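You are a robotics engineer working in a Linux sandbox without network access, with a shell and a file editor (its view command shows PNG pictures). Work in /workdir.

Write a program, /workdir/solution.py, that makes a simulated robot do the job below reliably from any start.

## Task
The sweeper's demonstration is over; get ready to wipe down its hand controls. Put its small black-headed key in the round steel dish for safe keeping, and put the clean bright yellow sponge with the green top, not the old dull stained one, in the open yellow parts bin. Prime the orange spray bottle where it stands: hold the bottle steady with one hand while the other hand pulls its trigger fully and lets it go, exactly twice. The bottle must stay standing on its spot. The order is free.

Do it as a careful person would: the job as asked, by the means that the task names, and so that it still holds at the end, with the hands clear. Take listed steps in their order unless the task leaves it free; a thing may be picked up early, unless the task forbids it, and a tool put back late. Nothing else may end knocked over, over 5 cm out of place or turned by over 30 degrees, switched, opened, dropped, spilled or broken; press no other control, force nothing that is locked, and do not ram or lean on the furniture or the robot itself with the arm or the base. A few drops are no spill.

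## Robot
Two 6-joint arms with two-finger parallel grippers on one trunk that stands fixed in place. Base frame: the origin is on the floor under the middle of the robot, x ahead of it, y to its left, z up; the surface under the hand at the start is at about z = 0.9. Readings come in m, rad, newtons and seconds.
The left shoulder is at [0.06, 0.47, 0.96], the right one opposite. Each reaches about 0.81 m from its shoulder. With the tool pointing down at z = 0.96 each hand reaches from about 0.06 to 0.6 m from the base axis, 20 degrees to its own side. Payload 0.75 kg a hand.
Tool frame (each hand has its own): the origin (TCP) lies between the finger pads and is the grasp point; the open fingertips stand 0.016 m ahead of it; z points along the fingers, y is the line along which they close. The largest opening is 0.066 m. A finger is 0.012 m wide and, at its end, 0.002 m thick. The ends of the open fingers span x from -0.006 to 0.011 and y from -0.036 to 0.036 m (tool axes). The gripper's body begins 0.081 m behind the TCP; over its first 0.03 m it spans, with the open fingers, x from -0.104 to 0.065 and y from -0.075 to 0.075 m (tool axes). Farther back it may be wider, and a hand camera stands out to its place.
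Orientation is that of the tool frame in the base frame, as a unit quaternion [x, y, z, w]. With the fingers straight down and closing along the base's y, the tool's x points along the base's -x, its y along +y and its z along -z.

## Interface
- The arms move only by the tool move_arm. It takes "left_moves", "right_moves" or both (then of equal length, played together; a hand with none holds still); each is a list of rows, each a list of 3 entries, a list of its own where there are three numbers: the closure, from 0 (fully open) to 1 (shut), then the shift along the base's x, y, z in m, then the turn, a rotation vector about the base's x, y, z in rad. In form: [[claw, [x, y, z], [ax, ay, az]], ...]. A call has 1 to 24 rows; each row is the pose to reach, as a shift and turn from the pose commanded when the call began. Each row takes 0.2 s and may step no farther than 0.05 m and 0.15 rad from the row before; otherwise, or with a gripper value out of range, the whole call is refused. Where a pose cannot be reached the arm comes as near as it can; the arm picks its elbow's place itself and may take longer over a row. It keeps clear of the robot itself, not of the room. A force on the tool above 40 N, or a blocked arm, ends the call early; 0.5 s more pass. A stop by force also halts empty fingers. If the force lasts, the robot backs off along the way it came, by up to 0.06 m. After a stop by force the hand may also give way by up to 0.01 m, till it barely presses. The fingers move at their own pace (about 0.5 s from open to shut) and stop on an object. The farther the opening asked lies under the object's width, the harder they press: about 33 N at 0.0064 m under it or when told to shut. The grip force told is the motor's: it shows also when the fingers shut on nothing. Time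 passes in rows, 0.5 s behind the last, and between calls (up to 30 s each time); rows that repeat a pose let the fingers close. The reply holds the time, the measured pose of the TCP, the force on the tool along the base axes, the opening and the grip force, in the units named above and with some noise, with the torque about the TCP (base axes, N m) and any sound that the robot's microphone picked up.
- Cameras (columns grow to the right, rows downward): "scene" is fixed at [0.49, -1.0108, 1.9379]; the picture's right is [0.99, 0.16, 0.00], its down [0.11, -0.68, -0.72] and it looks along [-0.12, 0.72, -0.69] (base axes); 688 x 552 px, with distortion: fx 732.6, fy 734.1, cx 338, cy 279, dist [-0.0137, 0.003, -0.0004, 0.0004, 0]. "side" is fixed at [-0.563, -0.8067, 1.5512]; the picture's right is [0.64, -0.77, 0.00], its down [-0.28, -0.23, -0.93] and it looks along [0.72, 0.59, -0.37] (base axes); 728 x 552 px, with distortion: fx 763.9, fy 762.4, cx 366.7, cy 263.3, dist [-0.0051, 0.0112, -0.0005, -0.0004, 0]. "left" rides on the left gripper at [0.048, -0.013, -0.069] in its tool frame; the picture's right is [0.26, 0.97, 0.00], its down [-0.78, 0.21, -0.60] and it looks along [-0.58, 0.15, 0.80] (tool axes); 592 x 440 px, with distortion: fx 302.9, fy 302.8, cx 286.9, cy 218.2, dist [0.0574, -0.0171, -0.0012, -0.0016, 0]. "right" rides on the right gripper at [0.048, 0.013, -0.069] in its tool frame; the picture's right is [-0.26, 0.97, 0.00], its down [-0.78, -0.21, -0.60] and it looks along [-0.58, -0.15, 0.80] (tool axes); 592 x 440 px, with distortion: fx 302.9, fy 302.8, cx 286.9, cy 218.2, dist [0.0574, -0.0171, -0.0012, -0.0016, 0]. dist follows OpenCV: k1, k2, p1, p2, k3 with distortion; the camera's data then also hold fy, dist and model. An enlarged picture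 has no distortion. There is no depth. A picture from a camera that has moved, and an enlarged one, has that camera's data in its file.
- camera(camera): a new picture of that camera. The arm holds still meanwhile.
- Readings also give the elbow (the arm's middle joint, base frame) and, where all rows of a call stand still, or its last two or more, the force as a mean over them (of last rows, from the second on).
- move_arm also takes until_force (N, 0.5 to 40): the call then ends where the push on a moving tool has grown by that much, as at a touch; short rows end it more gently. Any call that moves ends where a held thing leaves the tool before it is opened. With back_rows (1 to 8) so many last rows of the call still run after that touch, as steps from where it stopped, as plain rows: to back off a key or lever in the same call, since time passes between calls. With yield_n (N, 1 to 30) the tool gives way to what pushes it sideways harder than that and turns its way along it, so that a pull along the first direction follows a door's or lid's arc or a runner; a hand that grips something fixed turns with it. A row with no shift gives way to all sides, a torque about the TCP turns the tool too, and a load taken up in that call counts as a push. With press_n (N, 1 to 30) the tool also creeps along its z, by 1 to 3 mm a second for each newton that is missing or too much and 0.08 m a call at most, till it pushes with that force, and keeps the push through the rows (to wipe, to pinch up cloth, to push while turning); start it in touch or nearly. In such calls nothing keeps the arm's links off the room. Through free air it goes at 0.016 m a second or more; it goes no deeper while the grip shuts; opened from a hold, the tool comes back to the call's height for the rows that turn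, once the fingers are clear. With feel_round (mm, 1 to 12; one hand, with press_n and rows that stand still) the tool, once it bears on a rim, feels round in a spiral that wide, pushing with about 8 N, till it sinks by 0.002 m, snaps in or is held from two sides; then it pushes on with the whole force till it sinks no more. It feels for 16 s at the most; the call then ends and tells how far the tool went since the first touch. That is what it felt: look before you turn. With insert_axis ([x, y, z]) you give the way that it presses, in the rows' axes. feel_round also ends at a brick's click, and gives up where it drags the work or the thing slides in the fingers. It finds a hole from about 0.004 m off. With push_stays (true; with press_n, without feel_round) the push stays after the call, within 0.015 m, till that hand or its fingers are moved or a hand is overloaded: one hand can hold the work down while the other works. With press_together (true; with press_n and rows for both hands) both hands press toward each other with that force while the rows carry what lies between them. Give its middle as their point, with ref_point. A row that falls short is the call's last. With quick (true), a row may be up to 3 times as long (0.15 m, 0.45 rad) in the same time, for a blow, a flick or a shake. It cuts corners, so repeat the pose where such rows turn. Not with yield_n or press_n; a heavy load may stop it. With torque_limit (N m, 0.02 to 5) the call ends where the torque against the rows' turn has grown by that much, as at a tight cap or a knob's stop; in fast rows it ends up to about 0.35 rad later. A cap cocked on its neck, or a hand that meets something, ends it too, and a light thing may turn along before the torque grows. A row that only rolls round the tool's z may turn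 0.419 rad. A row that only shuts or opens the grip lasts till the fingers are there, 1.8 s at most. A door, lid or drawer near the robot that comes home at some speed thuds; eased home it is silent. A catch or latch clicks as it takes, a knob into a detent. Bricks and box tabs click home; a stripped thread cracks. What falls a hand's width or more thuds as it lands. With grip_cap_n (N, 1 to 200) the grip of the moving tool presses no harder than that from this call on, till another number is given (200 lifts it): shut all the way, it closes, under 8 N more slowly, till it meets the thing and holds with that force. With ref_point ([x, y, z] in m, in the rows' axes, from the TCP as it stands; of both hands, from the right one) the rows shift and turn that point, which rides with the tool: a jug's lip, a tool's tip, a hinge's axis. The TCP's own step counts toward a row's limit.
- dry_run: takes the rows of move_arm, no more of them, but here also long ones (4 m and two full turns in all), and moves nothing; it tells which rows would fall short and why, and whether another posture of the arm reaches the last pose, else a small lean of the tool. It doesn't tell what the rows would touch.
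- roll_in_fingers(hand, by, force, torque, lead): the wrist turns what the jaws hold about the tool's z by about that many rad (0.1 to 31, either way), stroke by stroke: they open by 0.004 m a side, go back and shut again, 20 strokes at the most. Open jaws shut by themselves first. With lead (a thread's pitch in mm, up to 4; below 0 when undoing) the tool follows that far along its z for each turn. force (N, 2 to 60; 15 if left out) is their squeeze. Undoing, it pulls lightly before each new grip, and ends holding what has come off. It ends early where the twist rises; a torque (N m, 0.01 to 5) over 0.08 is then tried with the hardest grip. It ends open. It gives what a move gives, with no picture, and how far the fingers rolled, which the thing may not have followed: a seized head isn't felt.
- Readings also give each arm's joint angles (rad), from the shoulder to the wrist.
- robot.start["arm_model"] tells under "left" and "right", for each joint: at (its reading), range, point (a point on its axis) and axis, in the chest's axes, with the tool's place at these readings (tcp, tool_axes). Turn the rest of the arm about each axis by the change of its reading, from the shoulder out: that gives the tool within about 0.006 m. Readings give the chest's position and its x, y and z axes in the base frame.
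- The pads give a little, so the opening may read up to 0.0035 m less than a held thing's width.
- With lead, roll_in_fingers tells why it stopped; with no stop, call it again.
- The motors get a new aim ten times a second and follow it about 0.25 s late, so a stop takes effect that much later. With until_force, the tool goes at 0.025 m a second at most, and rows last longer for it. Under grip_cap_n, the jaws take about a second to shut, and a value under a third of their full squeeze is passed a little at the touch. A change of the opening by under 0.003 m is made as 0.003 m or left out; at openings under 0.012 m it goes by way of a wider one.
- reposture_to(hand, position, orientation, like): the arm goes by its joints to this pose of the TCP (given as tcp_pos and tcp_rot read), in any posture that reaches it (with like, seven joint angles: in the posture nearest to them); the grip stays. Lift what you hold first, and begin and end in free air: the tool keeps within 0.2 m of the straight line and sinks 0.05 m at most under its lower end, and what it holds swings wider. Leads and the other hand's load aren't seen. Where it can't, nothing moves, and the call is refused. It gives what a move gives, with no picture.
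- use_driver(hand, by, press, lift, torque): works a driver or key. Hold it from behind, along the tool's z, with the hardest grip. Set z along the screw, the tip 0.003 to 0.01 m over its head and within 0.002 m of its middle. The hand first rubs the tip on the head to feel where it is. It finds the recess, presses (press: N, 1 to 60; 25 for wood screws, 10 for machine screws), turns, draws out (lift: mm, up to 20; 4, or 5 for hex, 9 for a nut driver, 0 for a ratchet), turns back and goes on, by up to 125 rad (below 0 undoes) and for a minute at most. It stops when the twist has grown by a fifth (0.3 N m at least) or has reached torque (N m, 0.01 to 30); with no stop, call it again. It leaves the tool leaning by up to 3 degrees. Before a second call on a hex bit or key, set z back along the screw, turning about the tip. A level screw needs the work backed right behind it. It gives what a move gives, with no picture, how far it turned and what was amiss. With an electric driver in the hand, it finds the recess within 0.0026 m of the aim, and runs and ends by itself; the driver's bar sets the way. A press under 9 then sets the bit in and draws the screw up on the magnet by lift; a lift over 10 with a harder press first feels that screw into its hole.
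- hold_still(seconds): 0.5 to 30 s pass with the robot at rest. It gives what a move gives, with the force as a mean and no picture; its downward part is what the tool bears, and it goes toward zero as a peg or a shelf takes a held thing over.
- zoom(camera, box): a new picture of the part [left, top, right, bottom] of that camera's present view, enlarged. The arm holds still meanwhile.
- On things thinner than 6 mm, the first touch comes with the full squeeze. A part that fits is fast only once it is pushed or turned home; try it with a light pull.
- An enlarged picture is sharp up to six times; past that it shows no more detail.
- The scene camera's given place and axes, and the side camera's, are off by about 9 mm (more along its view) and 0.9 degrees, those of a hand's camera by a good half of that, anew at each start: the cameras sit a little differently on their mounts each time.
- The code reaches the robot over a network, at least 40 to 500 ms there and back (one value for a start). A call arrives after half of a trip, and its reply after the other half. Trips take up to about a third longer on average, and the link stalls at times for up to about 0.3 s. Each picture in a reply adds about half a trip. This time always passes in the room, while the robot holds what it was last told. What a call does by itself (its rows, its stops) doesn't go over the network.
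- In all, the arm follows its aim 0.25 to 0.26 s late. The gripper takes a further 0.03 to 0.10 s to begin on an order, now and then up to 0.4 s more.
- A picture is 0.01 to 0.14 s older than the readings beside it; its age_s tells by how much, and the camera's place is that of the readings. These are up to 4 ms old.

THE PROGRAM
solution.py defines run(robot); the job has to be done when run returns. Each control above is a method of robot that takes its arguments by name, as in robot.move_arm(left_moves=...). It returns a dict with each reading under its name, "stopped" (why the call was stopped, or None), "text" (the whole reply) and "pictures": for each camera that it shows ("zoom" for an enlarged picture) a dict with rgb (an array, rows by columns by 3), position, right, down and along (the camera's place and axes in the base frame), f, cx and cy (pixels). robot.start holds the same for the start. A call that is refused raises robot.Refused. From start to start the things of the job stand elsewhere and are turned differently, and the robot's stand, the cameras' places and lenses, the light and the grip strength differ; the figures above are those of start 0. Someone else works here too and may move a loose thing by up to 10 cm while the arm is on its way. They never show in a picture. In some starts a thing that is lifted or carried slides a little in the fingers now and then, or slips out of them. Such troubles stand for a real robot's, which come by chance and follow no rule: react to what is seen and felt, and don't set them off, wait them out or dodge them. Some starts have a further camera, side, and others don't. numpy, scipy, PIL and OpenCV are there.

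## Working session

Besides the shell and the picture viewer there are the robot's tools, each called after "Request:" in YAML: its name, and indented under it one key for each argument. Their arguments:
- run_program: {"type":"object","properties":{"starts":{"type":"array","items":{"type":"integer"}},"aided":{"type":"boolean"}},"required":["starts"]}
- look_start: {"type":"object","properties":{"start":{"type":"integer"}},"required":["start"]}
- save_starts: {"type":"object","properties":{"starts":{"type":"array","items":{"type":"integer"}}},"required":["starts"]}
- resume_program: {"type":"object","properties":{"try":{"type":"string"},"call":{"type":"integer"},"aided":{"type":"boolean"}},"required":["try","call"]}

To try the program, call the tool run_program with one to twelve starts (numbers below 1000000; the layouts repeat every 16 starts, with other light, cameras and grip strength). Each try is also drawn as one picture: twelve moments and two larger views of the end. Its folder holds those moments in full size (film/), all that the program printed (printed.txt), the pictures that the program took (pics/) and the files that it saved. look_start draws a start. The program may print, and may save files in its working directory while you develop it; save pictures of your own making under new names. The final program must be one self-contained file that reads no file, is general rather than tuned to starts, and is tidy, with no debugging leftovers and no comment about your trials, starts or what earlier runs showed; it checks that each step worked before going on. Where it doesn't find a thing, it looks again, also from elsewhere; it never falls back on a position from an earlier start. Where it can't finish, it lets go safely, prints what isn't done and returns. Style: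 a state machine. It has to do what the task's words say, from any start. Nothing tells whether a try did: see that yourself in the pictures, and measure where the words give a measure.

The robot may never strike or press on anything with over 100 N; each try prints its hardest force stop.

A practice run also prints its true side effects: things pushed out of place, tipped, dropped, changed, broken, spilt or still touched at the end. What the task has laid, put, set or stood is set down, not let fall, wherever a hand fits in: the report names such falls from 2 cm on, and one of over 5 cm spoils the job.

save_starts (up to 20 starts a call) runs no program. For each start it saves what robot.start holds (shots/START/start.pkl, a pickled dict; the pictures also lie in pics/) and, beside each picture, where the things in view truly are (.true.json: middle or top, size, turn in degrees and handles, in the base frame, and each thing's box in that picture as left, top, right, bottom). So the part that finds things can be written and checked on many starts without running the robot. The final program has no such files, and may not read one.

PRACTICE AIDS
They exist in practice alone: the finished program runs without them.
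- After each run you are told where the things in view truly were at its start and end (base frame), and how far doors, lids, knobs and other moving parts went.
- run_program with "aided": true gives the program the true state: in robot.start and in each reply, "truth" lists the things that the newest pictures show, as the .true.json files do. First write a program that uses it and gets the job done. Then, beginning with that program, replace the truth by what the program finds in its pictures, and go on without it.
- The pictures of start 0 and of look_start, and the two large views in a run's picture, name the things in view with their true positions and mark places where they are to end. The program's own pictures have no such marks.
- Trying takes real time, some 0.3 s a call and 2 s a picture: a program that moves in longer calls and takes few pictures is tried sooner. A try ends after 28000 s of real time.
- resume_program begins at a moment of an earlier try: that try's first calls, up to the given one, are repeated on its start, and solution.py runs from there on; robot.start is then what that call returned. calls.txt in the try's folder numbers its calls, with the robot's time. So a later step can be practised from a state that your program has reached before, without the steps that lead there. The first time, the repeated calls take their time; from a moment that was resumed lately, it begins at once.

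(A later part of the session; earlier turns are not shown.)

```bash
cd /workdir && cat src/50_atlas.py src/60_hand.py
```

```text
# ---------------------------------------------------------------- what is believed

class Atlas:
    """A Kalman filter over the things' spots and over how far the arms and the cameras lie off their data."""

    def __init__(self):
        self.owners, self.mean, self.covariance = np.zeros(0, object), np.zeros(0), np.zeros((0, 0))

    def __contains__(self, name):
        return (self.owners == name).any()

    def __getitem__(self, name):
        return self.mean[self.owners == name]

    def forget(self, name):
        keep = self.owners != name
        self.owners, self.mean, self.covariance = self.owners[keep], self.mean[keep], self.covariance[keep][:, keep]

    def put(self, name, mean, spread):
        self.forget(name)
        self.owners = np.append(self.owners, [name] * len(mean))
        self.mean = np.append(self.mean, mean)
        self.covariance = block_diag(self.covariance, np.diag(np.square(spread)))

    def loosen(self, name, spread):
        index = np.flatnonzero(self.owners == name)
        self.covariance[index, index] += np.square(spread)

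    def matrix(self, slopes):
        """A linear function of all that is believed, from its slopes for each name."""
        matrix = np.zeros((6, len(self.mean)))
        for name, block in slopes.items():
            matrix[:, self.owners == name] = block
        return matrix

    def doubt(self, slopes):
        matrix = self.matrix(slopes)
        return matrix @ self.covariance @ matrix.T

    def update(self, slopes, information, pull, limit=np.inf):
        """Takes in a measurement of that function, unless it surprises by more than the limit."""
        matrix, doubt = self.matrix(slopes), self.doubt(slopes)
        damping = np.linalg.inv(np.eye(6) + information @ doubt)
        weighted = damping @ pull
        if weighted @ np.linalg.lstsq(information, pull, rcond=1e-7)[0] > limit:
            return False
        gain = self.covariance @ matrix.T
        self.mean = self.mean + gain @ weighted
        self.covariance = self.covariance - gain @ damping @ information @ gain.T
        self.covariance = (self.covariance + self.covariance.T) / 2
        return True


# ---------------------------------------------------------------- moving the hands

DEAD_BAND = np.array([0.005, 0.044, 0.017, 0.005, 0.005, 0.005])
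SAG = np.array([0.0, 0.019, 0.007, 0.0, 0.0, 0.0])
ARM_ERROR = np.array([1.2 * DEG] * 3 + [2.8 * DEG] * 3 + [4 * MM] * 3)
ARM_DRIFT = np.array([0.2 * DEG] * 3 + [0.35 * DEG] * 3 + [3.5 * MM] * 3)
LIFT = -np.eye(6)[1]
ROUTE_MARGIN = 0.035
CLUTTER_HEIGHT = 0.03
FINGER_ALLOWANCE = 0.006


class Setback(Exception):
    """A step did not work out."""


class Slip(Setback):
    """A move ended early because the robot felt something leave the fingers."""


class OutOfSight(Setback):
    """No camera shows a thing where it should be."""


def crowding(clearance, margin):
    """The cost of less clearance than is wished for."""
    return 4 * np.maximum(1 - clearance / margin, 0) ** 2


class Hand:
    """One arm. It is steered by where it is believed to be, not by where it is read to be."""

    def __init__(self, side, rig):
        self.side, self.rig, self.atlas = side, rig, rig.atlas
        self.atlas.put(side, np.zeros(9), ARM_ERROR)
        self.reading = self.width = self.squeeze = None
        self.opening = FULL_OPENING         # as last ordered
        self.play = np.zeros(6)             # where each joint's order lies in its dead band
        self.mount_fix = np.eye(4)          # from the given place of its camera to the true one
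        self.load = []                      # what it holds, as a solid in the tool frame

    def note(self, reply):
        reading = np.delete(reply[f'{self.side}_joint angles'], 2) * JOINT_SIGNS[self.side]
        if self.reading is not None:
            self.atlas.loosen(self.side, ARM_DRIFT * np.sqrt(np.linalg.norm(reading - self.reading)))
        self.reading = reading
        self.width, self.squeeze = reply[f'{self.side}_gripper_width'], reply[f'{self.side}_grip_force']

    @property
    def joints(self):
        return self.reading + self.atlas[self.side][:6]

    @property
    def pose(self):
        return self.frames(self.joints)[0]

    def frames(self, joints):
        return [shifted(pose, self.atlas[self.side][6:]) for pose in forward(self.side, joints)]

    def joints_for(self, pose):
        return solve(self.side, shifted(pose, -self.atlas[self.side][6:]))

    def above(self, pose, height):
        """The pose lifted by the shoulder alone, which is in reach whenever the pose is."""
        radius = np.linalg.norm((pose[..., :3, 3] - SHOULDER[self.side])[..., :2], axis=-1, keepdims=True)
        return self.frames(self.joints_for(pose) + LIFT * height / radius)[0]

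    def slopes(self):
        return np.hstack([joint_motions(self.side, self.joints), np.eye(6)[:, :3]])

    def correction(self):
        """Turns the given frame of a picture from this hand into the believed one."""
        return self.pose @ self.mount_fix @ inverse(forward(self.side, self.reading)[0])

    def solid(self):
        tool, forearm = self.frames(self.joints)
        return posed(tool, fingers(self.width) + HAND_BODY + self.load) + posed(forearm, FOREARM_BODY)

    # Planning

    def clearance(self, joints, opening=FULL_OPENING, touching=(), floor=-1.0):
        """How far the arm stays from the things and from the other arm at each of these joint positions.

        The fingers and their load may touch the things named, and come down to the floor, a height over the table.
        """
        tool, forearm = self.frames(joints)
        body = np.concatenate([carry(tool, HAND_SKIN), carry(forearm, FOREARM_SKIN)], 1)
        tips = carry(tool, np.vstack([finger_skin(opening)] + [skin([part], 0.01) for part in self.load]))
        return np.minimum.reduce([self.rig.distance(body, self), body[..., 2].min(1) - TABLE_Z - CLUTTER_HEIGHT,
                                  self.rig.distance(tips, self, touching) + FINGER_ALLOWANCE,
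                                  tips[..., 2].min(1) - TABLE_Z - floor])

    def wrist_turn(self, poses):
        """The cost of turning the wrist from here to each pose."""
        return 0.1 * abs(self.joints_for(poses) - self.joints)[..., 3:].sum(-1)

    def ranked(self, stages, costs, margin, count=1, **conditions):
        """The best candidates as (cost, index); each stage holds a tool pose for every candidate."""
        joints = self.joints_for(np.array(stages))
        costs = costs + awkwardness(joints).max(0)
        feasible = (spare(joints).min(0) > 0.02) & (np.ptp(joints, axis=0).max(-1) < 1.5) & np.isfinite(costs)
        order = [index for index in np.argsort(costs) if feasible[index]]
        found = []
        for first in range(0, len(order), 30):
            chunk = order[first:first + 30]
            if len(found) >= count and costs[chunk[0]] > found[count - 1][0]:
                break
            clear = np.min([self.clearance(stage[chunk], **conditions) for stage in joints], 0)
            found += [(costs[k] + crowding(c, margin), k) for k, c in zip(chunk, clear) if c > margin / 4]
            found.sort()
        return found[:count]

    def choose(self, stages, costs, margin, **conditions):
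        for _, index in self.ranked(stages, costs, margin, **conditions):
            return index
        raise Setback(f'the {self.side} hand finds no room to work')

    def paced(self, waypoints):
        """Joint positions from here through the waypoints, a row apart."""
        path = [self.joints]
        for goal in waypoints:
            if abs(goal - path[-1]).max() > 0:
                poses = self.frames(np.linspace(path[-1], goal, 11))[0]
                shift = np.linalg.norm(np.diff(poses[:, :3, 3], axis=0), axis=1).max()
                swing = np.linalg.norm(turn_vector(poses[1:, :3, :3] @ inverse(poses[:-1])[:, :3, :3]), axis=1).max()
                rows = int(max(10 * shift / 0.03, 10 * swing / 0.11, abs(goal - path[-1]).max() / 0.12)) + 1
                path.extend(np.linspace(path[-1], goal, rows + 1)[1:])

    def route(self, goal):
        """The lowest of several routes to the joint positions that keeps clear of everything."""
        routes = [(first + last + 2 * len(via), [self.joints + first * LIFT, *via, goal + last * LIFT, goal])
                  for first, last in itertools.product((0, 0.07, 0.15, 0.28, 0.5), repeat=2) for via in ([], [REST])]
        least_lack, best = 0.012, None
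        for _, waypoints in sorted(routes, key=lambda route: route[0]):
            path = self.paced(waypoints)
            clear = self.clearance(path, self.width, floor=0.02)
            tcp = self.frames(path)[0][:, :3, 3]
            near_ends = np.minimum(*[clear[k] + 0.25 * np.linalg.norm(tcp - tcp[k], axis=1) for k in (0, -1)])
            lack = (np.minimum(near_ends - 2 * MM, ROUTE_MARGIN) - clear).max()
            if lack < least_lack:
                least_lack, best = lack, path
            if lack <= 0:
                break
        if best is None:
            raise Setback(f'the {self.side} hand has no clear route')
        return best[1:]

    def line(self, poses, pace):
        """The joint positions along straight lines through the poses, a pace apart."""
        steps = [self.pose]
        for pose in poses:
            start, way = steps[-1], gap(steps[-1], pose)
            rows = int(max(np.linalg.norm(way[:3]) / pace, np.linalg.norm(way[3:]) / (6 * pace))) + 1
            steps += [moved(start, way * k / rows) for k in range(1, rows + 1)]
        path = self.joints_for(np.array(steps))
        if spare(path).min() < -0.2 or abs(np.diff(path, axis=0)).max() > 1:
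            raise Setback(f'the {self.side} hand cannot reach its goal')
        return path[1:]

    # Moving

    def follow(self, path, opening=None):
        """Passes through the joint positions, a row for each, changing the opening evenly on the way."""
        path = np.array(path) - self.atlas[self.side][:6]
        openings = np.linspace(self.opening, self.opening if opening is None else opening, len(path) + 1)[1:]
        for first in range(0, len(path), 18):
            self.send(path[first:first + 18], openings[first:first + 18])

    def send(self, path, openings):
        """One call. Each order leads its joint by half the dead band, in the way that the joint is to turn."""
        play, anchor, rows = self.play, self.reading, []
        order = self.reading + play - SAG
        start = forward(self.side, order)[0]
        for joints, opening in zip(path, openings):
            moving = abs(joints - anchor) > 0.0012
            play = np.where(moving, np.sign(joints - anchor) * DEAD_BAND / 2, play)
            anchor = np.where(moving, joints, anchor)
            step = gap(forward(self.side, order)[0], forward(self.side, joints + play - SAG)[0])
            count = int(max(np.linalg.norm(step[:3]) / 0.047, np.linalg.norm(step[3:]) / 0.14)) + 1
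            for order in np.linspace(order, joints + play - SAG, count + 1)[1:]:
                change = gap(start, forward(self.side, order)[0])
                rows.append([closure(opening), change[:3].tolist(), change[3:].tolist()])
        self.opening = openings[-1]
        self.play_rows(rows[:24])
        self.play = np.clip(play + path[-1] - self.reading, -DEAD_BAND / 2, DEAD_BAND / 2)

    def play_rows(self, rows, **options):
        stopped = self.rig.call('move_arm', **{f'{self.side}_moves': rows}, **options)['stopped']
        if stopped:
            self.play = SAG
            raise (Slip if 'left the tool' in stopped else Setback)(f'the {self.side} hand was {stopped}')

    def travel(self, pose):
        self.follow(self.route(self.joints_for(pose)))

    def slide(self, *poses, pace=0.012, opening=None):
        self.follow(self.line(poses, pace), opening)

    def settle(self, pose, tolerance=2 * MM, pace=0.012, tries=5):
        """Slides to the pose and corrects what the soft joints leave over."""
        for _ in range(tries):
            miss = gap(np.eye(4), inverse(self.pose) @ pose)
            aside = np.linalg.norm(miss[:2])
            if aside > 7 * MM or abs(miss[2]) > 2 * tolerance or np.linalg.norm(miss[3:]) > 3 * DEG:
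                self.slide(pose, pace=pace)
            elif aside > tolerance:
                self.nudge(miss)
            else:
                break

    def nudge(self, miss):
        """A small step in the tool's axes, by the waist and the wrist alone, which have the least friction."""
        free, weights = [0, 3, 4, 5], np.array([1, 1, 0.3, 0.03, 0.03, 0.03])
        slopes = np.array([gap(np.eye(4), inverse(self.pose) @ self.frames(self.joints + MM * step)[0]) / MM
                           for step in np.eye(6)[free]])
        joints = self.joints
        joints[free] += np.linalg.lstsq((slopes * weights).T, miss * weights, rcond=None)[0]
        self.follow([joints])

    def descend(self, pose, tolerance=1.2 * MM):
        """Slides down to the pose, and again if the joints' friction holds the hand above it."""
        for _ in range(3):
            if self.pose[2, 3] > pose[2, 3] + tolerance:
                self.slide(shifted(pose, -1.5 * MM * UP), pace=0.004)

    def rise(self, height, pace=0.02):
        if height > 0:
            goal = self.joints_for(self.above(self.pose, height))
            self.follow(np.linspace(self.joints, goal, int(height / pace) + 2)[1:])

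    def grip(self, opening, force=200):
        """Opens or shuts the fingers where the hand stands, with that force at the most."""
        self.opening = opening
        for _ in range(3):
            with suppress(Slip):
                return self.play_rows([[closure(opening), [0, 0, 0], [0, 0, 0]]] * 2, grip_cap_n=force)


def closure(opening):
    return float(np.clip(1 - opening / FULL_OPENING, 0, 1))
```

```bash
cd /workdir && cat src/70_rig.py src/80_errands.py
```

```text
# ---------------------------------------------------------------- the robot and what it knows of the room

CAMERA_ERROR = np.array([10 * MM] * 3 + [0.7 * DEG] * 3)
PICTURE_ERROR = np.array([0.6 * MM] * 3 + [0.2 * DEG] * 3)
SHAPE_ERROR = np.array([0.5 * MM, 0.5 * MM, 0.7 * DEG, 0.7 * MM, 0.5 * DEG, 0.5 * DEG])
CAMERA_AT = np.array([0.048, 0.0, -0.069])
CAMERA_CLEAR_RAY = np.array([-np.sin(21 * DEG), 0.0, np.cos(21 * DEG)])
LOOKOUTS = ((0.45, 0.35), (0.42, 0.15), (0.45, -0.02), (0.62, 0.1), (0.62, 0.35))


def own_motions(pose):
    """Small shifts of a frame and turns about its origin, as columns of a shift and a turn about the origin."""
    return np.hstack([np.eye(6)[:, :3], turns_about([pose[:3, 3]] * 3, np.eye(3))])


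class Rig:
    """The hands, the cameras, and the map of the things."""

    def __init__(self, robot):
        self.robot, self.atlas, self.clicks = robot, Atlas(), 0
        self.shapes = {}        # of the things that are mapped
        self.vouched = set()    # those that a hand's camera has seen at their present places
        self.hands = {side: Hand(side, self) for side in SHOULDER}
        self.fixed_cameras = [camera for camera in robot.start['pictures'] if camera not in self.hands]
        for camera in self.fixed_cameras:
            self.atlas.put(camera, np.zeros(6), CAMERA_ERROR)
        for hand in self.hands.values():
            hand.note(robot.start)

    def call(self, control, **arguments):
        try:
            reply = getattr(self.robot, control)(**arguments)
        except self.robot.Refused as refusal:
            raise Setback(f'{control} was refused ({refusal})')
        for hand in self.hands.values():
            if f'{hand.side}_joint angles' in reply:
                hand.note(reply)
        self.clicks += str(reply.get('heard')).count('click')
        return reply

    def take_clicks(self):
        """How many clicks were heard since this was last asked."""
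        clicks, self.clicks = self.clicks, 0
        return clicks

    def picture(self, camera):
        return self.call('camera', camera=camera)['pictures'][camera]

    def view(self, camera, picture=None, past_load=True):
        view = View(picture or self.picture(camera), camera)
        self.aim(view)
        for hand in self.hands.values():
            if camera == hand.side:
                view.block(posed(hand.pose, fingers(hand.width) + (hand.load if past_load else [])))
            else:
                view.block(hand.solid(), rim=3)
        return view

    def aim(self, view):
        """Puts the view's camera where it is believed to be."""
        if view.camera in self.hands:
            hand = self.hands[view.camera]
            view.pose, view.slopes = hand.correction() @ view.given, hand.slopes()
        else:
            view.pose, view.slopes = moved(view.given, self.atlas[view.camera]), own_motions(view.given)
        view.doubt = self.atlas.doubt({view.camera: view.slopes})

    def relative_slopes(self, view, name):
        motion = motion_at(standing(self.atlas[name])[:3, 3])
        return {name: np.eye(6)[:, :3], view.camera: -motion @ view.slopes}

    def learn(self, view, name, sighting):
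        """Adds a sighting to the map, unless it disagrees with it; a convincing one is then entered anew."""
        shape, origin = sighting.shape, standing(sighting.spot)[:3, 3]
        shake = motion_at(origin) @ own_motions(view.pose) * PICTURE_ERROR
        stretch = motion_at(origin)[:, :3] @ (origin - view.pose[:3, 3]) * 0.01
        blur = np.linalg.inv(np.eye(6) + sighting.information @ (
            shake @ shake.T + np.outer(stretch, stretch) + np.diag(SHAPE_ERROR ** 2)))
        for limit in (40, np.inf) if convincing(sighting) else (25,):
            if limit == np.inf or self.shapes.get(name) is not shape:
                self.shapes[name] = shape
                self.atlas.put(name, sighting.spot[:3], (0.1, 0.1, 1.0))
                self.vouched.discard(name)
            miss = sighting.spot - np.append(self.atlas[name], np.zeros(3))
            miss[2] = wrap(miss[2], shape.period) if shape.period else 0
            pull = sighting.information @ miss + sighting.pull
            if self.atlas.update(self.relative_slopes(view, name), blur @ sighting.information, blur @ pull, limit):
                self.aim(view)
                if view.camera in self.hands and convincing(sighting):
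                    self.vouched.add(name)
                return True
        return False

    def forget(self, name):
        self.shapes.pop(name, None)
        self.atlas.forget(name)

    def frame_of(self, name):
        return standing(self.atlas[name])

    def distance(self, points, hand, ignored=()):
        """The least distance of each row of points from the mapped things and from the other arm."""
        solids = [(shape.field, self.frame_of(name)) for name, shape in self.shapes.items()
                  if shape.field and name not in ignored]
        for other in self.hands.values():
            if other is not hand:
                solids += zip(ARM_FIELDS, other.frames(other.joints))
        return np.min([field.nearest(pose, points) for field, pose in solids], 0)

    def refit(self, view, name):
        """Looks for a mapped thing where it is believed to be; also tells how much of it should be in sight."""
        shape, spot = self.shapes[name], self.atlas[name]
        in_sight = view.shows(np.vstack(shape.at(spot)[0])).mean()
        if in_sight < 0.1:
            return None, in_sight
        spread = np.sqrt(np.trace(self.atlas.doubt(self.relative_slopes(view, name))[:2, :2]))
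        return match(view, shape, spot, min(0.01 + 2.5 * spread, 0.06), spot[2]), in_sight

    def closer(self, view, shape, place):
        """An enlarged view of a small thing at the place, or the view itself if it shows enough."""
        middle = np.append(place[:2], TABLE_Z)
        pixels = shape.extent * view.f / view.local(middle)[2]
        if pixels > 60:
            return view
        half = max(2.2 * pixels, 55)
        centre = np.clip(view.project(middle), half, view.size - half)
        window = [int(value) for value in (*(centre - half), *(centre + half))]
        return self.view(view.camera, self.call('zoom', camera=view.camera, box=window)['pictures']['zoom'])

    def seek(self, view, name):
        """Searches the whole view for a thing and maps it. Gives the sighting, or None."""
        for shape in THINGS[name]:
            for sighting in search(view, shape)[:3]:
                source = view
                if shape.marker and sighting.score > 0.3:
                    source = self.closer(view, shape, sighting.spot)
                    sighting = match(source, shape, sighting.spot, shape.extent / 2)
                if convincing(sighting):
                    self.learn(source, name, sighting)
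                    self.aim(view)
                    return sighting
        return None

    def study(self, view, wanted=()):
        """Brings the map up to date from a view, the nearest things first. Gives the sightings by their names."""
        def remoteness(name):
            if name not in self.shapes:
                return np.inf
            return np.linalg.norm(view.local(np.append(self.atlas[name][:2], TABLE_Z + self.shapes[name].middle)))

        seen = {}
        for name in sorted(THINGS, key=remoteness):
            sighting, in_sight = self.refit(view, name) if name in self.shapes else (None, 1.0)
            if not (plausible(sighting) and self.learn(view, name, sighting)):
                sighting = self.seek(view, name) if name in wanted or name in FIXTURES and in_sight > 0.5 else None
            if sighting:
                seen[name] = sighting
                if name in FIXTURES:
                    view.block(sum(self.shapes[name].at(self.atlas[name]), []), rim=0)
        return seen

    def look(self, camera, *wanted):
        return self.study(self.view(camera), wanted)

    def glance(self):
        """Checks with the fixed cameras that nothing has been moved into the way."""
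        for camera in self.fixed_cameras:
            seen = self.look(camera)
            if all(convincing(seen.get(name)) for name in FIXTURES[:3]):
                break

    def watch(self, hand, name, cameras=(), good=plausible):
        """Looks at a thing that the hand is closing in on; it has to be about where it was."""
        before = inverse(hand.pose) @ self.frame_of(name)
        if not any(good(self.look(camera, name).get(name)) for camera in (hand.side, *cameras)):
            raise OutOfSight(f'the {name} is not to be seen')
        change = gap(before, inverse(hand.pose) @ self.frame_of(name))
        if np.linalg.norm(change[:3]) > 0.02 or np.linalg.norm(change[3:]) > 12 * DEG:
            raise Setback(f'the {name} is not where it was')

    def clear_ray(self, hand):
        """Where the hand's camera sees best past the fingers and their load, in the tool's axes, and by what
        factor it has to stand farther off than an empty hand."""
        if not hand.load:
            return CAMERA_CLEAR_RAY, 1.0
        view = self.view(hand.side)
        room = distance_transform_edt(np.pad(view.blocked == 0, 1))[1:-1, 1:-1]
        row, column = np.unravel_index(room.argmax(), room.shape)
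        ray = hand.pose[:3, :3].T @ view.pose[:3, :3] @ [column - view.centre[0], row - view.centre[1], view.f]
        return ray / np.linalg.norm(ray), np.clip(0.33 * view.f / room.max(), 1.0, 1.25)

    def face(self, hand, target, distance):
        """Takes the hand to where its camera sees a point from about that distance."""
        ray, factor = self.clear_ray(hand)
        ahead = np.arctan2(*(target - SHOULDER[hand.side])[1::-1])
        azimuth, dip, roll, scale = grid(ahead + np.arange(-60, 61, 30) * DEG, np.arange(30, 91, 10) * DEG,
                                         np.arange(-120, 121, 30) * DEG, (1.0, 1.2, 1.5))
        turns = tool_turn(azimuth, dip, roll)
        rays = turns @ ray
        eyes = target - factor * distance * scale[:, None] * rays
        sight_lines = target + (eyes - target)[:, None] * np.linspace(0.3, 1, 12)[:, None]
        poses = frame(turns, eyes - turns @ CAMERA_AT)
        costs = (2 * (scale - 1) + 2 * (1 + rays[:, 2]) + crowding(self.distance(sight_lines, hand), 0.03)
                 + 0.5 * hand.wrist_turn(poses))
        hand.travel(poses[hand.choose([poses], costs, ROUTE_MARGIN + 0.01, floor=0.02)])

    def visit(self, hand, name):
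        """Looks at a mapped thing from close by; tells whether it was seen."""
        for _ in range(2):
            shape, before = self.shapes[name], self.atlas[name]
            self.face(hand, np.append(before[:2], TABLE_Z + shape.middle), 0.14 + 0.9 * shape.extent)
            if name not in self.look(hand.side, name):
                return False
            if np.linalg.norm(self.atlas[name][:2] - before[:2]) < 0.04:
                break
        return True

    def find(self, hand, name, hints=()):
        """Gets a thing before the hand's camera: by the map, by the fixed cameras or by going over the table."""
        if name in self.shapes and self.visit(hand, name):
            return
        for camera in self.fixed_cameras:
            if name in self.look(camera, name) and self.visit(hand, name):
                return
        side = np.sign(SHOULDER[hand.side][1])
        for x, y in [*hints, *((x, side * y) for x, y in LOOKOUTS)]:
            self.face(hand, np.array([x, y, TABLE_Z]), 0.42)
            if name in self.look(hand.side, name) and self.visit(hand, name):
                return
        raise Setback(f'the {name} was not found')

    def calibrate(self, hand):
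        """Finds out how the hand's camera sits on its mount; tells whether the fingers showed well enough."""
        views, openings = [], []
        for opening in (0.03, FULL_OPENING):
            hand.grip(opening)
            picture = self.picture(hand.side)
            views.append(View(picture, correction=inverse(forward(hand.side, hand.reading)[0])))
            openings.append(hand.width)
        given = views[0].pose
        mount, support = fit_mount(views, openings)
        hand.mount_fix = mount @ inverse(given)
        if support > 0.6:
            self.study(self.view(hand.side, picture))
        return support > 0.6


# ---------------------------------------------------------------- taking a thing to its container

class Errand:
    """What the key and the sponge have in common. Poses are kept in the frame of the thing that they refer to."""
    thing = container = goal = solid = entry_height = None

    def __init__(self, rig):
        self.rig, self.hand, self.done, self.setbacks = rig, None, False, 0
        self.hints = []         # where the thing may lie if it is not where it is mapped
        self.hold = None        # the tool's pose in the frame of the held thing
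        self.way_down = None    # the tool's pose for setting it down, in the frame of the container

    def on_thing(self, pose):
        return self.rig.frame_of(self.thing) @ pose

    def on_container(self, pose):
        return self.rig.frame_of(self.container) @ pose

    def seat(self, hold):
        self.hold, self.hand.load = hold, posed(inverse(hold), self.solid)

    def take_over(self):
        """The thing is in the fingers: it leaves the map and becomes the hand's load."""
        self.seat(inverse(self.rig.frame_of(self.thing)) @ self.hand.pose)
        self.rig.forget(self.thing)
        with suppress(Slip):
            self.hand.rise(0.04, 0.01)
        self.check_hold()

    def check_hold(self):
        if not self.holding():
            raise Setback(f'the {self.thing} is not in the fingers')

    def carry_over(self):
        """Brings the thing over the container. If that has been moved, or may have been, the hand looks for it anew."""
        hand, rig = self.hand, self.rig
        hand.rise(TABLE_Z + self.entry_height - hand.pose[2, 3])
        rig.glance()
        in_doubt = self.container not in rig.vouched
        if in_doubt:
            rig.find(hand, self.container)
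        self.way_down = self.plan_way_down()
        hand.travel(hand.above(self.on_container(self.way_down), self.entry_height))
        self.check_hold()
        try:
            rig.watch(hand, self.container, rig.fixed_cameras, convincing)
        except OutOfSight:
            if not in_doubt:
                rig.vouched.discard(self.container)
                raise

    def put_back(self):
        """Sets the held thing down on the table where it was taken from."""
        hand, pose = self.hand, self.taken_at
        hand.travel(hand.above(pose, 0.04))
        hand.slide(pose, pace=0.006)
        hand.grip(FULL_OPENING)
        hand.load = []
        hand.rise(0.06)


class KeyErrand(Errand):
    thing, container, goal = 'key', 'dish', 'the key is in the steel dish'
    solid, entry_height = [np.vstack(KEY.parts)], 0.075
    OPENING = 0.044

    def holding(self):
        return 0.004 < self.hand.width < 0.036 and self.hand.squeeze > 5

    def pick(self):
        """Pinches the head across its width, with the fingertips down on the table."""
        hand = self.hand
        flip, skew, pitch, lean = grid((0, np.pi), np.arange(-45, 46, 9) * DEG, np.arange(-48, 49, 8) * DEG,
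                                       np.array([-5, 0, 5]) * DEG)
        turns = about(2, flip + skew) @ about(0, lean) @ tool_turn(0, np.pi / 2 + pitch)
        tips = np.vstack(fingers(0.03, [FINGER_END])) - FINGERTIP
        grasps = tip_at(turns, 0.0, 0.0, -(turns[:, 2] @ tips.T).min(1))
        poses = self.on_thing(grasps)
        costs = (skew / 0.45) ** 2 + (pitch / 0.9) ** 2 + (lean / 0.12) ** 2
        grasp = grasps[hand.choose([hand.above(poses, h) for h in (0, 0.03, 0.06)], costs, 0.025, opening=self.OPENING)]
        hand.grip(self.OPENING)
        hand.travel(hand.above(self.on_thing(grasp), 0.055))
        self.rig.watch(hand, 'key')
        hand.settle(hand.above(self.on_thing(grasp), 0.016), 2.5 * MM)
        self.rig.watch(hand, 'key')
        self.taken_at = self.on_thing(grasp)
        hand.descend(self.taken_at)
        hand.grip(0.0)
        self.check_hold()
        self.take_over()

    def plan_way_down(self):
        hand = self.hand
        yaw, x, y, tilt = grid(np.arange(0, 360, 15) * DEG, *[np.array([-15, 0, 15]) * MM] * 2, np.array([-15, 0, 15]) * DEG)
        lying = frame(about(2, yaw) @ about(1, tilt), np.column_stack([x, y, DISH_FLOOR + 0.012 * abs(tilt)]))
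        ways = lying @ frame(origin=(-0.01, 0, 0)) @ self.hold
        poses = self.on_container(ways)
        costs = (np.hypot(x, y) / 0.03) ** 2 + (tilt / 0.2) ** 2 + hand.wrist_turn(poses)
        stages = [hand.above(poses, h) for h in (0, 0.03, self.entry_height)]
        return ways[hand.choose(stages, costs, 0.022, opening=self.OPENING)]

    def set_down(self):
        hand, pose = self.hand, self.on_container(self.way_down)
        hand.slide(hand.above(pose, 0.04), hand.above(pose, 0.012))
        hand.settle(pose, 3 * MM, pace=0.004, tries=3)
        if hand.pose[2, 3] > pose[2, 3] + 0.012:
            raise Setback('the key does not come down to the floor of the dish')
        hand.grip(self.OPENING)
        hand.load = []
        hand.rise(self.entry_height)

    def lies_inside(self, view):
        """Whether the floor of the dish shows a dark patch of the size of the key's head."""
        floor = view.stamp(posed(self.on_container(np.eye(4)), [oval(60, 60, 4)])) > view.blocked
        head = view.stamp(posed(self.on_container(np.eye(4)), [KEY_HEAD])).sum()
        if floor.sum() < 5 * head:
            return False
        brightness = view.rgb.mean(2)
        patches = (floor & (brightness < 0.55 * np.median(brightness[floor]))).astype(np.uint8)
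        kernel = cv2.getStructuringElement(cv2.MORPH_ELLIPSE, (int(0.45 * np.sqrt(head)) | 1,) * 2)
        stats = cv2.connectedComponentsWithStats(cv2.morphologyEx(patches, cv2.MORPH_OPEN, kernel))[2]
        return any(0.5 * head < area < 1.6 * head for area in stats[1:, cv2.CC_STAT_AREA])


class SpongeErrand(Errand):
    """The sponge is as wide as the open jaws, so it is pinched by an edge: one finger digs in under its side
    while the other presses on its top."""
    thing, container, goal = 'sponge', 'bin', 'the clean sponge is in the yellow bin'
    solid, entry_height = [box((-48, 48), (-33, 33), (0, 32))], 0.15
    OPENING = 0.026

    def holding(self):
        """Fits the sponge to the hand's picture, which also tells how it now sits in the fingers."""
        hand, level = self.hand, standing(np.zeros(3))
        view = self.rig.view(hand.side, past_load=False)
        view.pose = level @ self.hold @ inverse(hand.pose) @ view.pose
        slack = own_motions(level) * ([12 * MM] * 3 + [12 * DEG] * 3)
        view.doubt = slack @ slack.T
        sighting = match(view, SPONGE, np.zeros(2), 0.025, 0.0)
        if not plausible(sighting):
            return hand.squeeze > 3.3 and view.colour(green).mean() > 0.08
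        hold = inverse(standing(sighting.spot)) @ level @ self.hold
        tips = carry(hold, FINGERTIP[None])[0] - [0, 0, SPONGE_SIZE[2] / 2]
        if hand.opening > 0.05 or (abs(tips) > SPONGE_SIZE / 2 + 3 * MM).any():
            return False
        self.seat(hold)
        return True

    def pick(self):
        hand = self.hand
        face, roll, dip, skew, tilt, along = grid(np.arange(4), (-np.pi / 2, np.pi / 2), np.array([50, 55, 60]) * DEG,
                                                  *[np.arange(-20, 21, 10) * DEG] * 2, np.array([-12, 0, 12]) * MM)
        turns = about(2, skew) @ about(1, tilt) @ tool_turn(np.pi / 2, dip, roll)
        across = turns[:, :, 1] * np.sign(turns[:, 2, 1:2])
        side = -SPONGE_SIZE[1 - face % 2] / 2

        def lower_finger_at(inside, height, opening):
            tips = tip_at(turns, along - 0.02 * across[:, 0], side + inside, height + 5 * MM * abs(np.sin(tilt)))
            return frame(about(2, face * np.pi / 2)) @ shifted(tips, across * opening / 2)

        ways = np.array([lower_finger_at(-10 * MM, 14 * MM, FULL_OPENING), lower_finger_at(-5 * MM, 0, FULL_OPENING),
                         lower_finger_at(-2 * MM, 0, 0.052), lower_finger_at(13 * MM, 0, 0.034)])
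        poses = self.on_thing(ways)
        costs = (1.5 * (face % 2) + ((dip - 54 * DEG) / 0.2) ** 2 + (skew / 0.45) ** 2 + (tilt / 0.4) ** 2
                 + (along / 0.025) ** 2)
        way = ways[:, hand.choose([hand.above(poses[0], 0.04), *poses], costs, 0.022, touching=['sponge'])]
        hand.travel(hand.above(self.on_thing(way[0]), 0.04))
        self.rig.watch(hand, 'sponge')
        hand.settle(self.on_thing(way[0]), 3 * MM)
        self.rig.watch(hand, 'sponge')
        hand.descend(self.on_thing(way[1]), 2 * MM)
        self.taken_at = self.on_thing(way[3])
        with suppress(Slip):
            hand.slide(self.on_thing(way[2]), pace=0.004, opening=0.052)
            hand.slide(self.taken_at, pace=0.002, opening=0.034)
        hand.grip(self.OPENING)
        self.take_over()

    def plan_way_down(self):
        """The hand has to stand nearly upright in the bin, so the sponge comes down on its far edge."""
        hand = self.hand
        ahead = np.arctan2(self.hold[1, 2], self.hold[0, 2])
        heading, x, y, tip, pitch = grid(np.arange(0, 360, 15) * DEG, np.arange(-60, 61, 20) * MM, np.arange(-12, 13, 12) * MM,
                                         np.arange(10, 41, 10) * DEG, np.arange(-12, 13, 12) * DEG)
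        turns = about(2, heading) @ about(1, tip) @ about(0, pitch) @ about(2, -ahead)
        middle = np.array([0, 0, SPONGE_SIZE[2] / 2])
        height = abs(turns[:, 2]) @ SPONGE_SIZE / 2
        ways = frame(turns, np.column_stack([x, y, BIN_FLOOR + height]) - turns @ middle) @ self.hold
        poses = self.on_container(ways)
        costs = ((height - middle[2]) / 0.015) ** 2 + hand.wrist_turn(poses) + (x / 0.08) ** 2
        return ways[hand.choose([hand.above(poses, h) for h in (0, 0.05, 0.1)], costs, 0.025)]

    def set_down(self):
        hand = self.hand
        down = self.on_container(self.way_down)
        down = shifted(down, (TABLE_Z + BIN_FLOOR - carry(down, hand.load[0])[:, 2].min()) * UP)
        hand.slide(*[hand.above(down, h) for h in (0.12, 0.08, 0.05)], pace=0.015)
        hand.settle(hand.above(down, 0.05), 3 * MM, tries=2)
        with suppress(Slip):
            hand.slide(hand.above(down, 0.02), down, pace=0.008)
            hand.descend(down, 2 * MM)
        hand.grip(FULL_OPENING)
        hand.load = []
        hand.rise(0.03, 0.01)
        if self.clings():
            raise Setback('the sponge clings to the fingers')
        hand.rise(self.entry_height - 0.04)

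    def clings(self):
        """Whether the sponge moves when the open fingers are shut a little."""
        before = self.rig.view(self.hand.side)
        self.hand.grip(0.036)
        after = self.rig.view(self.hand.side)
        self.hand.grip(FULL_OPENING)
        changed = sum((one.colour(green) * other.colour(yellow))[(one.blocked | other.blocked) == 0].sum()
                      for one, other in ((before, after), (after, before)))
        print('changed %.3f' % (changed / before.colour(green).sum()))
        return changed > 0.04 * before.colour(green).sum() + 100

    def lies_inside(self, view):
        """Whether the sponge's green shows low down in the bin."""
        pose = self.on_container(np.eye(4))
        low_down = view.stamp(posed(pose, [box((-112, 112), (-68, 68), (4, 60))]))
        opening = view.stamp(posed(pose, [box((-112, 112), (-70, 70), [125])]))
        whole = view.stamp(posed(pose, SPONGE.parts)).sum()
        return (view.colour(green)[(low_down & opening) > view.blocked] > 0.5).sum() > 0.15 * whole
```

```bash
cd /workdir && cat src/85_priming.py src/90_job.py; cat dev/harness.py; cat build.sh tr.sh summ.py sub.py
```

```text
# ---------------------------------------------------------------- priming the bottle

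class Priming:
    """One hand holds the bottle under its neck. The other comes from the side, with one finger behind the
    collar and one before the trigger, and pulls by shutting. Poses are kept in the bottle's frame."""
    goal = 'the bottle is primed by two full pulls'
    PULLS = 2
    STANDOFF, GAP = 0.075, 0.028
    COLLAR_RADIUS, TRIGGER_FRONT, TRIGGER_STROKE = 16.5 * MM, 46.5 * MM, 12 * MM

    def __init__(self, rig):
        self.rig, self.done, self.setbacks, self.pulls = rig, False, 0, 0
        self.holder = self.puller = self.hold = self.straddle = None
        self.engaged = []       # the hands that are at the bottle

    def on_bottle(self, pose):
        return self.rig.frame_of('bottle') @ pose

    def straddles(self):
        side, skew, dip, roll = grid((-1, 1), np.arange(-30, 31, 6) * DEG, np.arange(0, 19, 6) * DEG, (0, np.pi))
        turns = tool_turn(side * (np.pi / 2 + skew), dip, roll)
        front = self.TRIGGER_FRONT * np.cos(skew) + 6 * MM * abs(np.sin(skew))
        depth = 7 * MM + np.maximum(0, -self.TRIGGER_FRONT * np.sin(skew))
        middle = (front - self.COLLAR_RADIUS) / 2 + 1 * MM
        poses = tip_at(turns, middle * np.cos(skew) - depth * np.sin(skew),
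                       side * (middle * np.sin(skew) + depth * np.cos(skew)), 211 * MM - depth * np.tan(dip))
        under_head = HEAD_FIELD.nearest(np.eye(4), carry(poses, finger_skin(FULL_OPENING)))
        return poses, ((skew - 14 * DEG) / 0.4) ** 2 + (dip / 0.6) ** 2 + crowding(under_head, 0.009)

    def holds(self):
        azimuth, dip, roll, height = grid(np.arange(0, 360, 10) * DEG, np.arange(0, 31, 10) * DEG, (0, np.pi),
                                          np.array([150, 162, 174, 184]) * MM)
        poses = frame(tool_turn(azimuth, dip, roll), np.outer(height, UP))
        poses = backed(poses, 4 * MM)
        ovalness = ramp(height, 0.18, 0.14)
        tips = carry(poses, finger_skin(0.034))
        by_trigger = TRIGGER_FIELD.nearest(np.eye(4), tips)
        return poses, 5 * ovalness * np.sin(azimuth) ** 2 + (dip / 0.7) ** 2 + crowding(by_trigger, 0.015)

    def plan(self):
        """Picks the hands and their poses."""
        (straddles, straddle_costs), (holds, hold_costs) = self.straddles(), self.holds()

        def shortlist(hand, poses, costs, count):
            stages = [backed(self.on_bottle(poses), back) for back in (0, self.STANDOFF / 2, self.STANDOFF)]
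            return hand.ranked(stages, costs, 0.025, count, touching=['bottle'])

        puller_skin = np.vstack([HAND_SKIN, finger_skin(FULL_OPENING)])
        best = (np.inf,)
        for holder, puller in itertools.permutations(self.rig.hands.values()):
            pulling = shortlist(puller, straddles, straddle_costs, 25)
            for hold_cost, hold in shortlist(holder, holds, hold_costs, 150) if pulling else ():
                costs, index = map(np.array, zip(*pulling))
                if hold_cost + costs[0] >= best[0]:
                    break
                apart = np.minimum(*[ARM_FIELDS[0].nearest(holds[hold], carry(backed(straddles[index], back), puller_skin))
                                     for back in (0, self.STANDOFF / 2)])
                costs = np.where(apart > 0.008, hold_cost + costs + crowding(apart, 0.032), np.inf)
                if costs.min() < best[0]:
                    best = (costs.min(), holder, puller, holds[hold], straddles[index[costs.argmin()]])
        if len(best) == 1:
            raise Setback('the hands find no room at the bottle')
        _, self.holder, self.puller, self.hold, self.straddle = best

    def stand_by(self, hand, pose):
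        hand.grip(FULL_OPENING)
        hand.travel(backed(self.on_bottle(pose), self.STANDOFF))
        self.rig.watch(hand, 'bottle')

    def take_hold(self):
        hand = self.holder
        self.rig.take_clicks()
        self.stand_by(self.puller, self.straddle)
        self.stand_by(hand, self.hold)
        self.engaged = [hand]
        hand.settle(backed(self.on_bottle(self.hold), 0.03), 3 * MM)
        self.rig.watch(hand, 'bottle')
        hand.settle(self.on_bottle(self.hold), 1.5 * MM, pace=0.008)
        hand.grip(0.0, 20)
        self.check_hold()
        self.rig.atlas.loosen('bottle', (2 * MM, 2 * MM, 3 * DEG))

    def check_hold(self):
        if not (0.022 < self.holder.width < 0.055 and self.holder.squeeze > 8):
            raise Setback('the bottle is not held')

    def reach_trigger(self):
        hand = self.puller
        self.rig.watch(hand, 'bottle')
        self.engaged = [hand, self.holder]
        for tolerance in (3 * MM, 1.2 * MM):
            hand.settle(backed(self.on_bottle(self.straddle), self.GAP), tolerance)
            self.rig.watch(hand, 'bottle')
        hand.settle(self.on_bottle(self.straddle), 1.5 * MM, pace=0.005)
        self.rig.watch(hand, 'bottle')
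        hand.settle(self.on_bottle(self.straddle), 2 * MM, pace=0.005, tries=2)
        self.check_hold()

    def follow_trigger(self, share):
        """Shifts the hand by a share of the trigger's stroke, so that shutting leaves the bottle unmoved."""
        self.puller.nudge(np.eye(6)[1] * -np.sign(self.straddle[0, 1]) * share * self.TRIGGER_STROKE)

    def pull(self):
        """Shuts on the trigger. A pull that has begun is carried through, since it counts once it has clicked."""
        hand = self.puller
        with suppress(Setback):
            self.follow_trigger(0.5)
        for _ in range(3):
            with suppress(Setback):
                hand.grip(0.0, 28)
                break
        home = 0.044 < hand.width < 0.055 and hand.squeeze > 12
        self.pulls += max(self.rig.take_clicks(), home)
        if not home:
            raise Setback('the trigger was not pulled home')

    def release(self):
        """Opens, and draws the fingers back from the trigger."""
        hand = self.puller
        hand.grip(FULL_OPENING)
        self.follow_trigger(-0.5)
        hand.slide(backed(self.on_bottle(self.straddle), self.GAP), pace=0.006)

    def let_go(self):
        """The hands leave the bottle the way they came, the one at the trigger first."""
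        while self.engaged:
            hand = self.engaged[0]
            hand.grip(FULL_OPENING)
            pose = self.on_bottle(self.hold if hand is self.holder else self.straddle)
            hand.slide(backed(pose, self.STANDOFF), pace=0.008)
            self.engaged.pop(0)


# ---------------------------------------------------------------- the job

class State(Enum):
    SURVEY = auto()
    CALIBRATE = auto()
    CHOOSE = auto()
    FIND = auto()
    PICK = auto()
    CARRY = auto()
    SET_DOWN = auto()
    PLAN_PRIMING = auto()
    HOLD_BOTTLE = auto()
    REACH_TRIGGER = auto()
    PULL = auto()
    RELEASE = auto()
    LET_GO = auto()
    RECOVER = auto()
    FINISH = auto()
    DONE = auto()


class Job:
    """Each state is the method of its name, which returns the next state. A Setback leads to RECOVER."""
    PATIENCE = 7

    def __init__(self, robot):
        self.rig = Rig(robot)
        self.priming = Priming(self.rig)
        self.chores = [KeyErrand(self.rig), SpongeErrand(self.rig), self.priming]
        self.chore = None

    def run(self):
        state = State.SURVEY
        while state is not State.DONE:
            state = self.step(state)

    def step(self, state):
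        try:
            return getattr(self, state.name.lower())()
        except Setback as setback:
            print(f'{state.name}: {setback}')
            self.chore.setbacks += 1
            return State.RECOVER if self.chore.setbacks < 2 * self.PATIENCE else State.CHOOSE

    def survey(self):
        for camera in self.rig.fixed_cameras:
            self.rig.study(self.rig.view(camera, self.rig.robot.start['pictures'][camera]), ['sponge'])
        return State.CALIBRATE

    def calibrate(self):
        for hand in self.rig.hands.values():
            if not self.rig.calibrate(hand):
                print('calibration failed')
        return State.CHOOSE

    def choose(self):
        self.chore = next((c for c in self.chores if not c.done and c.setbacks < self.PATIENCE), None)
        if self.chore is None:
            return State.FINISH
        return State.PLAN_PRIMING if self.chore is self.priming else State.FIND

    def rest(self, *hands):
        for hand in hands:
            if abs(hand.joints - REST).max() > 0.2:
                hand.follow(hand.route(REST))

    def find(self):
        """Looks into the container, and for the thing if it is not there."""
        rig, errand = self.rig, self.chore
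        hand = errand.hand = rig.hands['left' if errand.thing == 'key' else 'right']
        hand.grip(FULL_OPENING)
        if 'bottle' not in rig.shapes:
            rig.find(hand, 'bottle')
        rig.find(hand, errand.container)
        if errand.lies_inside(rig.view(hand.side)):
            errand.done = True
            self.rest(hand)
            return State.CHOOSE
        rig.find(hand, errand.thing, errand.hints)
        return State.PICK

    def pick(self):
        self.chore.pick()
        return State.CARRY

    def carry(self):
        self.chore.carry_over()
        return State.SET_DOWN

    def set_down(self):
        self.chore.set_down()
        return State.FIND

    def plan_priming(self):
        for hand in self.rig.hands.values():
            hand.grip(FULL_OPENING)
            self.rig.find(hand, 'bottle')
            self.rest(hand)
        self.priming.plan()
        return State.HOLD_BOTTLE

    def hold_bottle(self):
        self.priming.take_hold()
        return State.REACH_TRIGGER

    def reach_trigger(self):
        self.priming.reach_trigger()
        return State.PULL

    def pull(self):
        self.priming.pull()
        return State.RELEASE

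    def release(self):
        self.priming.release()
        return State.REACH_TRIGGER if self.priming.pulls < Priming.PULLS else State.LET_GO

    def let_go(self):
        self.priming.done = self.priming.pulls == Priming.PULLS
        self.priming.let_go()
        self.rest(*self.rig.hands.values())
        return State.CHOOSE

    def recover(self):
        if self.chore is self.priming:
            return State.LET_GO
        errand, hand = self.chore, self.chore.hand
        if hand.load and errand.holding():
            if errand.setbacks < self.PATIENCE:
                return State.CARRY
            errand.put_back()
        if hand.load:
            errand.hints, hand.load = [hand.pose[:2, 3]], []
        hand.grip(FULL_OPENING)
        if hand.pose[2, 3] < TABLE_Z + 0.08:
            hand.rise(0.05)
        return State.CHOOSE

    def finish(self):
        for chore in self.chores:
            print(f'{"Done" if chore.done else "NOT DONE"}: {chore.goal}.')
        return State.DONE


def run(robot):
    Job(robot).run()


# ================= development harness
import pickle, time, traceback
_trace = open('trace.txt', 'w', buffering=1)
def _t(*a): print(*a, file=_trace)
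class _Rec:
    def __init__(s, robot):
        s.r, s.start, s.Refused, s.log, s.n, s.clock, s.fmax, s.last = robot, robot.start, robot.Refused, [], 0, 0, 0, robot.start
    def __getattr__(s, n):
        def f(**k):
            r = getattr(s.r, n)(**k); s.n += 1; s.clock = r.get('clock', s.clock); s.last = r
            s.log.append((n, k, {a: b for a, b in r.items() if a != 'pictures'}))
            if n == 'move_arm':
                side = 'left' if 'left_moves' in k else 'right'; F = np.linalg.norm(r[side + '_force']); s.fmax = max(s.fmax, F)
                extra = [l for l in r['text'].split('\n') if any(w in l for w in ('sound', 'short', 'heard', 'near', 'clear'))]
                _t('  #%d %s %d rows tcp %s w %.1f g %.0f F %.0f q %s %s %s' % (s.n, side[0], len(k[side + '_moves']), np.round(r[side + '_tcp_pos'], 3), r[side + '_gripper_width'] * 1000, r[side + '_grip_force'], F, np.round(np.delete(r[side + '_joint angles'], 2) * JOINT_SIGNS[side], 2), ' | '.join(extra), (r['stopped'] or '')[:90]))
            else:
                _t('  #%d %s %s' % (s.n, n, k.get('camera', '')), *[(t['centre'], t.get('yaw'), t.get('tilt')) for t in r.get('truth', []) if t['name'] == 'sponge'])
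            return r
        return f
_step, _learn, _study, _refit, _settle, _ranked, _mount = Job.step, Rig.learn, Rig.study, Rig.refit, Hand.settle, Hand.ranked, fit_mount
def step(self, state):
    r = self.rig.robot; _t('== %s %s at call %d, %.0f s' % (state.name, type(self.chore).__name__, r.n, r.clock)); n = self.chore and self.chore.setbacks
    nxt = _step(self, state)
    if nxt is State.RECOVER: _t('!! setback')
    return nxt
def learn(self, view, name, g):
    d = g.spot - np.append(self.atlas[name], [0, 0, 0]) if name in self.shapes else g.spot * 0
    new = name not in self.shapes; _draw(view, g, (0, 255, 255)); ok = _learn(self, view, name, g)
    _t('     %s%s %.2f %.2f %.0f [%.1f %.1f %.1f|%.1f %.1f %.1f] at %.3f %.3f %.0f %s' % (name, ' NEW' * new, g.score, g.seen, g.support, *(d[[0, 1, 3]] * 1000), *(wrap(d[[4, 5, 2]]) / DEG), *g.spot[:2], wrap(g.spot[2]) / DEG, 'chi %s' % _chi[:] + ('' if ok else ' GATED'))); _chi.clear()
    return ok
_chi = []; _update = Atlas.update
def update(self, slopes, information, pull, limit=np.inf):
    w = np.linalg.inv(np.eye(6) + information @ self.doubt(slopes)) @ pull
    _chi.append(int(w @ np.linalg.lstsq(information, pull, rcond=1e-7)[0])); return _update(self, slopes, information, pull, limit)
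Atlas.update = update
_holding, _match = SpongeErrand.holding, match
def holding(self):
    global match
    def m(view, *a):
        g = _match(view, *a)
        if g: _draw(view, g, (0, 255, 255)); cv2.imwrite('fit_%03d_held.jpg' % self.rig.robot.n, view.dbg[..., ::-1])
        _t('     held fit', g and '%.2f %.2f %.0f' % (g.score, g.seen, g.support), g and (g.spot / [MM, MM, DEG, MM, DEG, DEG]).round()); return g
    match = m
    try: ok = _holding(self)
    finally: match = _match
    _t('     held', ok, 'centre in tool', (carry(inverse(self.hold), np.array([[0, 0, .016]]))[0] * 1000).round(1)); return ok
SpongeErrand.holding = holding
def _draw(view, g, col):
    if not hasattr(view, 'dbg'):
        view.dbg = np.clip(view.rgb, 0, 255).astype(np.uint8); view.dbg[view.blocked > 0, 2] |= 64
    for p in view.project(outline(view, *g.shape.at(g.spot), 3)[0]): cv2.circle(view.dbg, tuple(int(x) for x in np.clip(np.rint(p), -999, 9999)), 1, col, -1)
def refit(self, view, name):
    g, s = _refit(self, view, name)
    if s >= 0.1 and not plausible(g):
        _t('     (%s? %s in sight %.2f)' % (name, g and '%.2f %.2f %.0f' % (g.score, g.seen, g.support), s))
        if g: _draw(view, g, (255, 0, 255))
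    return g, s
def study(self, view, wanted=()):
    n = self.robot.n; seen = _study(self, view, wanted)
    cv2.imwrite('fit_%03d_%s.jpg' % (n, view.camera), getattr(view, 'dbg', view.rgb.clip(0, 255).astype(np.uint8))[..., ::-1]); return seen
def settle(self, pose, *a, **k):
    _settle(self, pose, *a, **k); _t('     settle miss (tool)', (self.pose[:3, :3].T @ gap(self.pose, pose)[:3] * 1000).round(1))
def ranked(self, stages, costs, margin, count=1, **c):
    t = time.time(); f = _ranked(self, stages, costs, margin, count, **c)
    if f:
        q = self.joints_for(np.array(stages)[:, f[0][1]])
        _t('     plan %s cost %.2f own %.2f clear %s q %s %.1fs' % (self.side, f[0][0], costs[f[0][1]], (self.clearance(q, **c) * 1000).round(), q[0].round(2), time.time() - t))
    else: _t('     plan none')
    return f
def fit_mount(v, o):
    m, s = _mount(v, o); _t('     mount support %.2f' % s); return m, s
Job.step, Rig.learn, Rig.study, Rig.refit, Hand.settle, Hand.ranked = step, learn, study, refit, settle, ranked
def run(robot):
    r = _Rec(robot); job = Job(r)
    if ONLY: job.chores = [job.chores[k] for k in ONLY]; Job.PATIENCE = 4
    try: job.run()
    finally:
        print('max force %.0f' % r.fmax, 'heard', [(i + 1, l[2]['heard']) for i, l in enumerate(r.log) if 'heard' in l[2]]); pickle.dump(r.log, open('log.pkl', 'wb'))
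#!/bin/bash
cd /workdir; cat src/[0-9]*.py > solution.py; cp solution.py dev/sol.py
if [ "$1" = dev ]; then cat dev/harness.py >> solution.py; echo "ONLY = [$2]" >> solution.py; fi
#!/bin/bash
# tr.sh run from to : trace lines between two call numbers
awk -v a=$2 -v b=$3 '/^  #/{n=substr($1,2)+0} n>=a && n<=b' runs/$1/trace.txt | grep -v "other bottle" | cut -c1-${4:-170}
import json,pickle,glob,sys,numpy as np
for s in map(int,sys.argv[1:]):
    d=pickle.load(open(f'shots/{s}/start.pkl','rb'))
    th={}
    for f in glob.glob(f'shots/{s}/pics/*.true.json'):
        for t in json.load(open(f))['things']: th[t['name']]=t
    print('==',s,list(d['pictures']),d['pictures']['scene']['position'],d['pictures']['scene']['rgb'].shape,d['left_tcp_pos'],d['right_tcp_pos'],d['chest position'])
    for n,t in sorted(th.items()):
        print('   ',n,t['centre'],t.get('size',''),t.get('yaw',''),t.get('tilt',''),t.get('foot_top_z',''),t.get('corners',''),t.get('handles',''))
def sub(f,a,b):
    s=open(f).read(); assert a in s,(f,a); open(f,'w').write(s.replace(a,b,1))
def between(f,a,b,new):
    s=open(f).read(); i=s.index(a); j=s.index(b,i) if b else len(s); open(f,'w').write(s[:i]+new+s[j:])
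```

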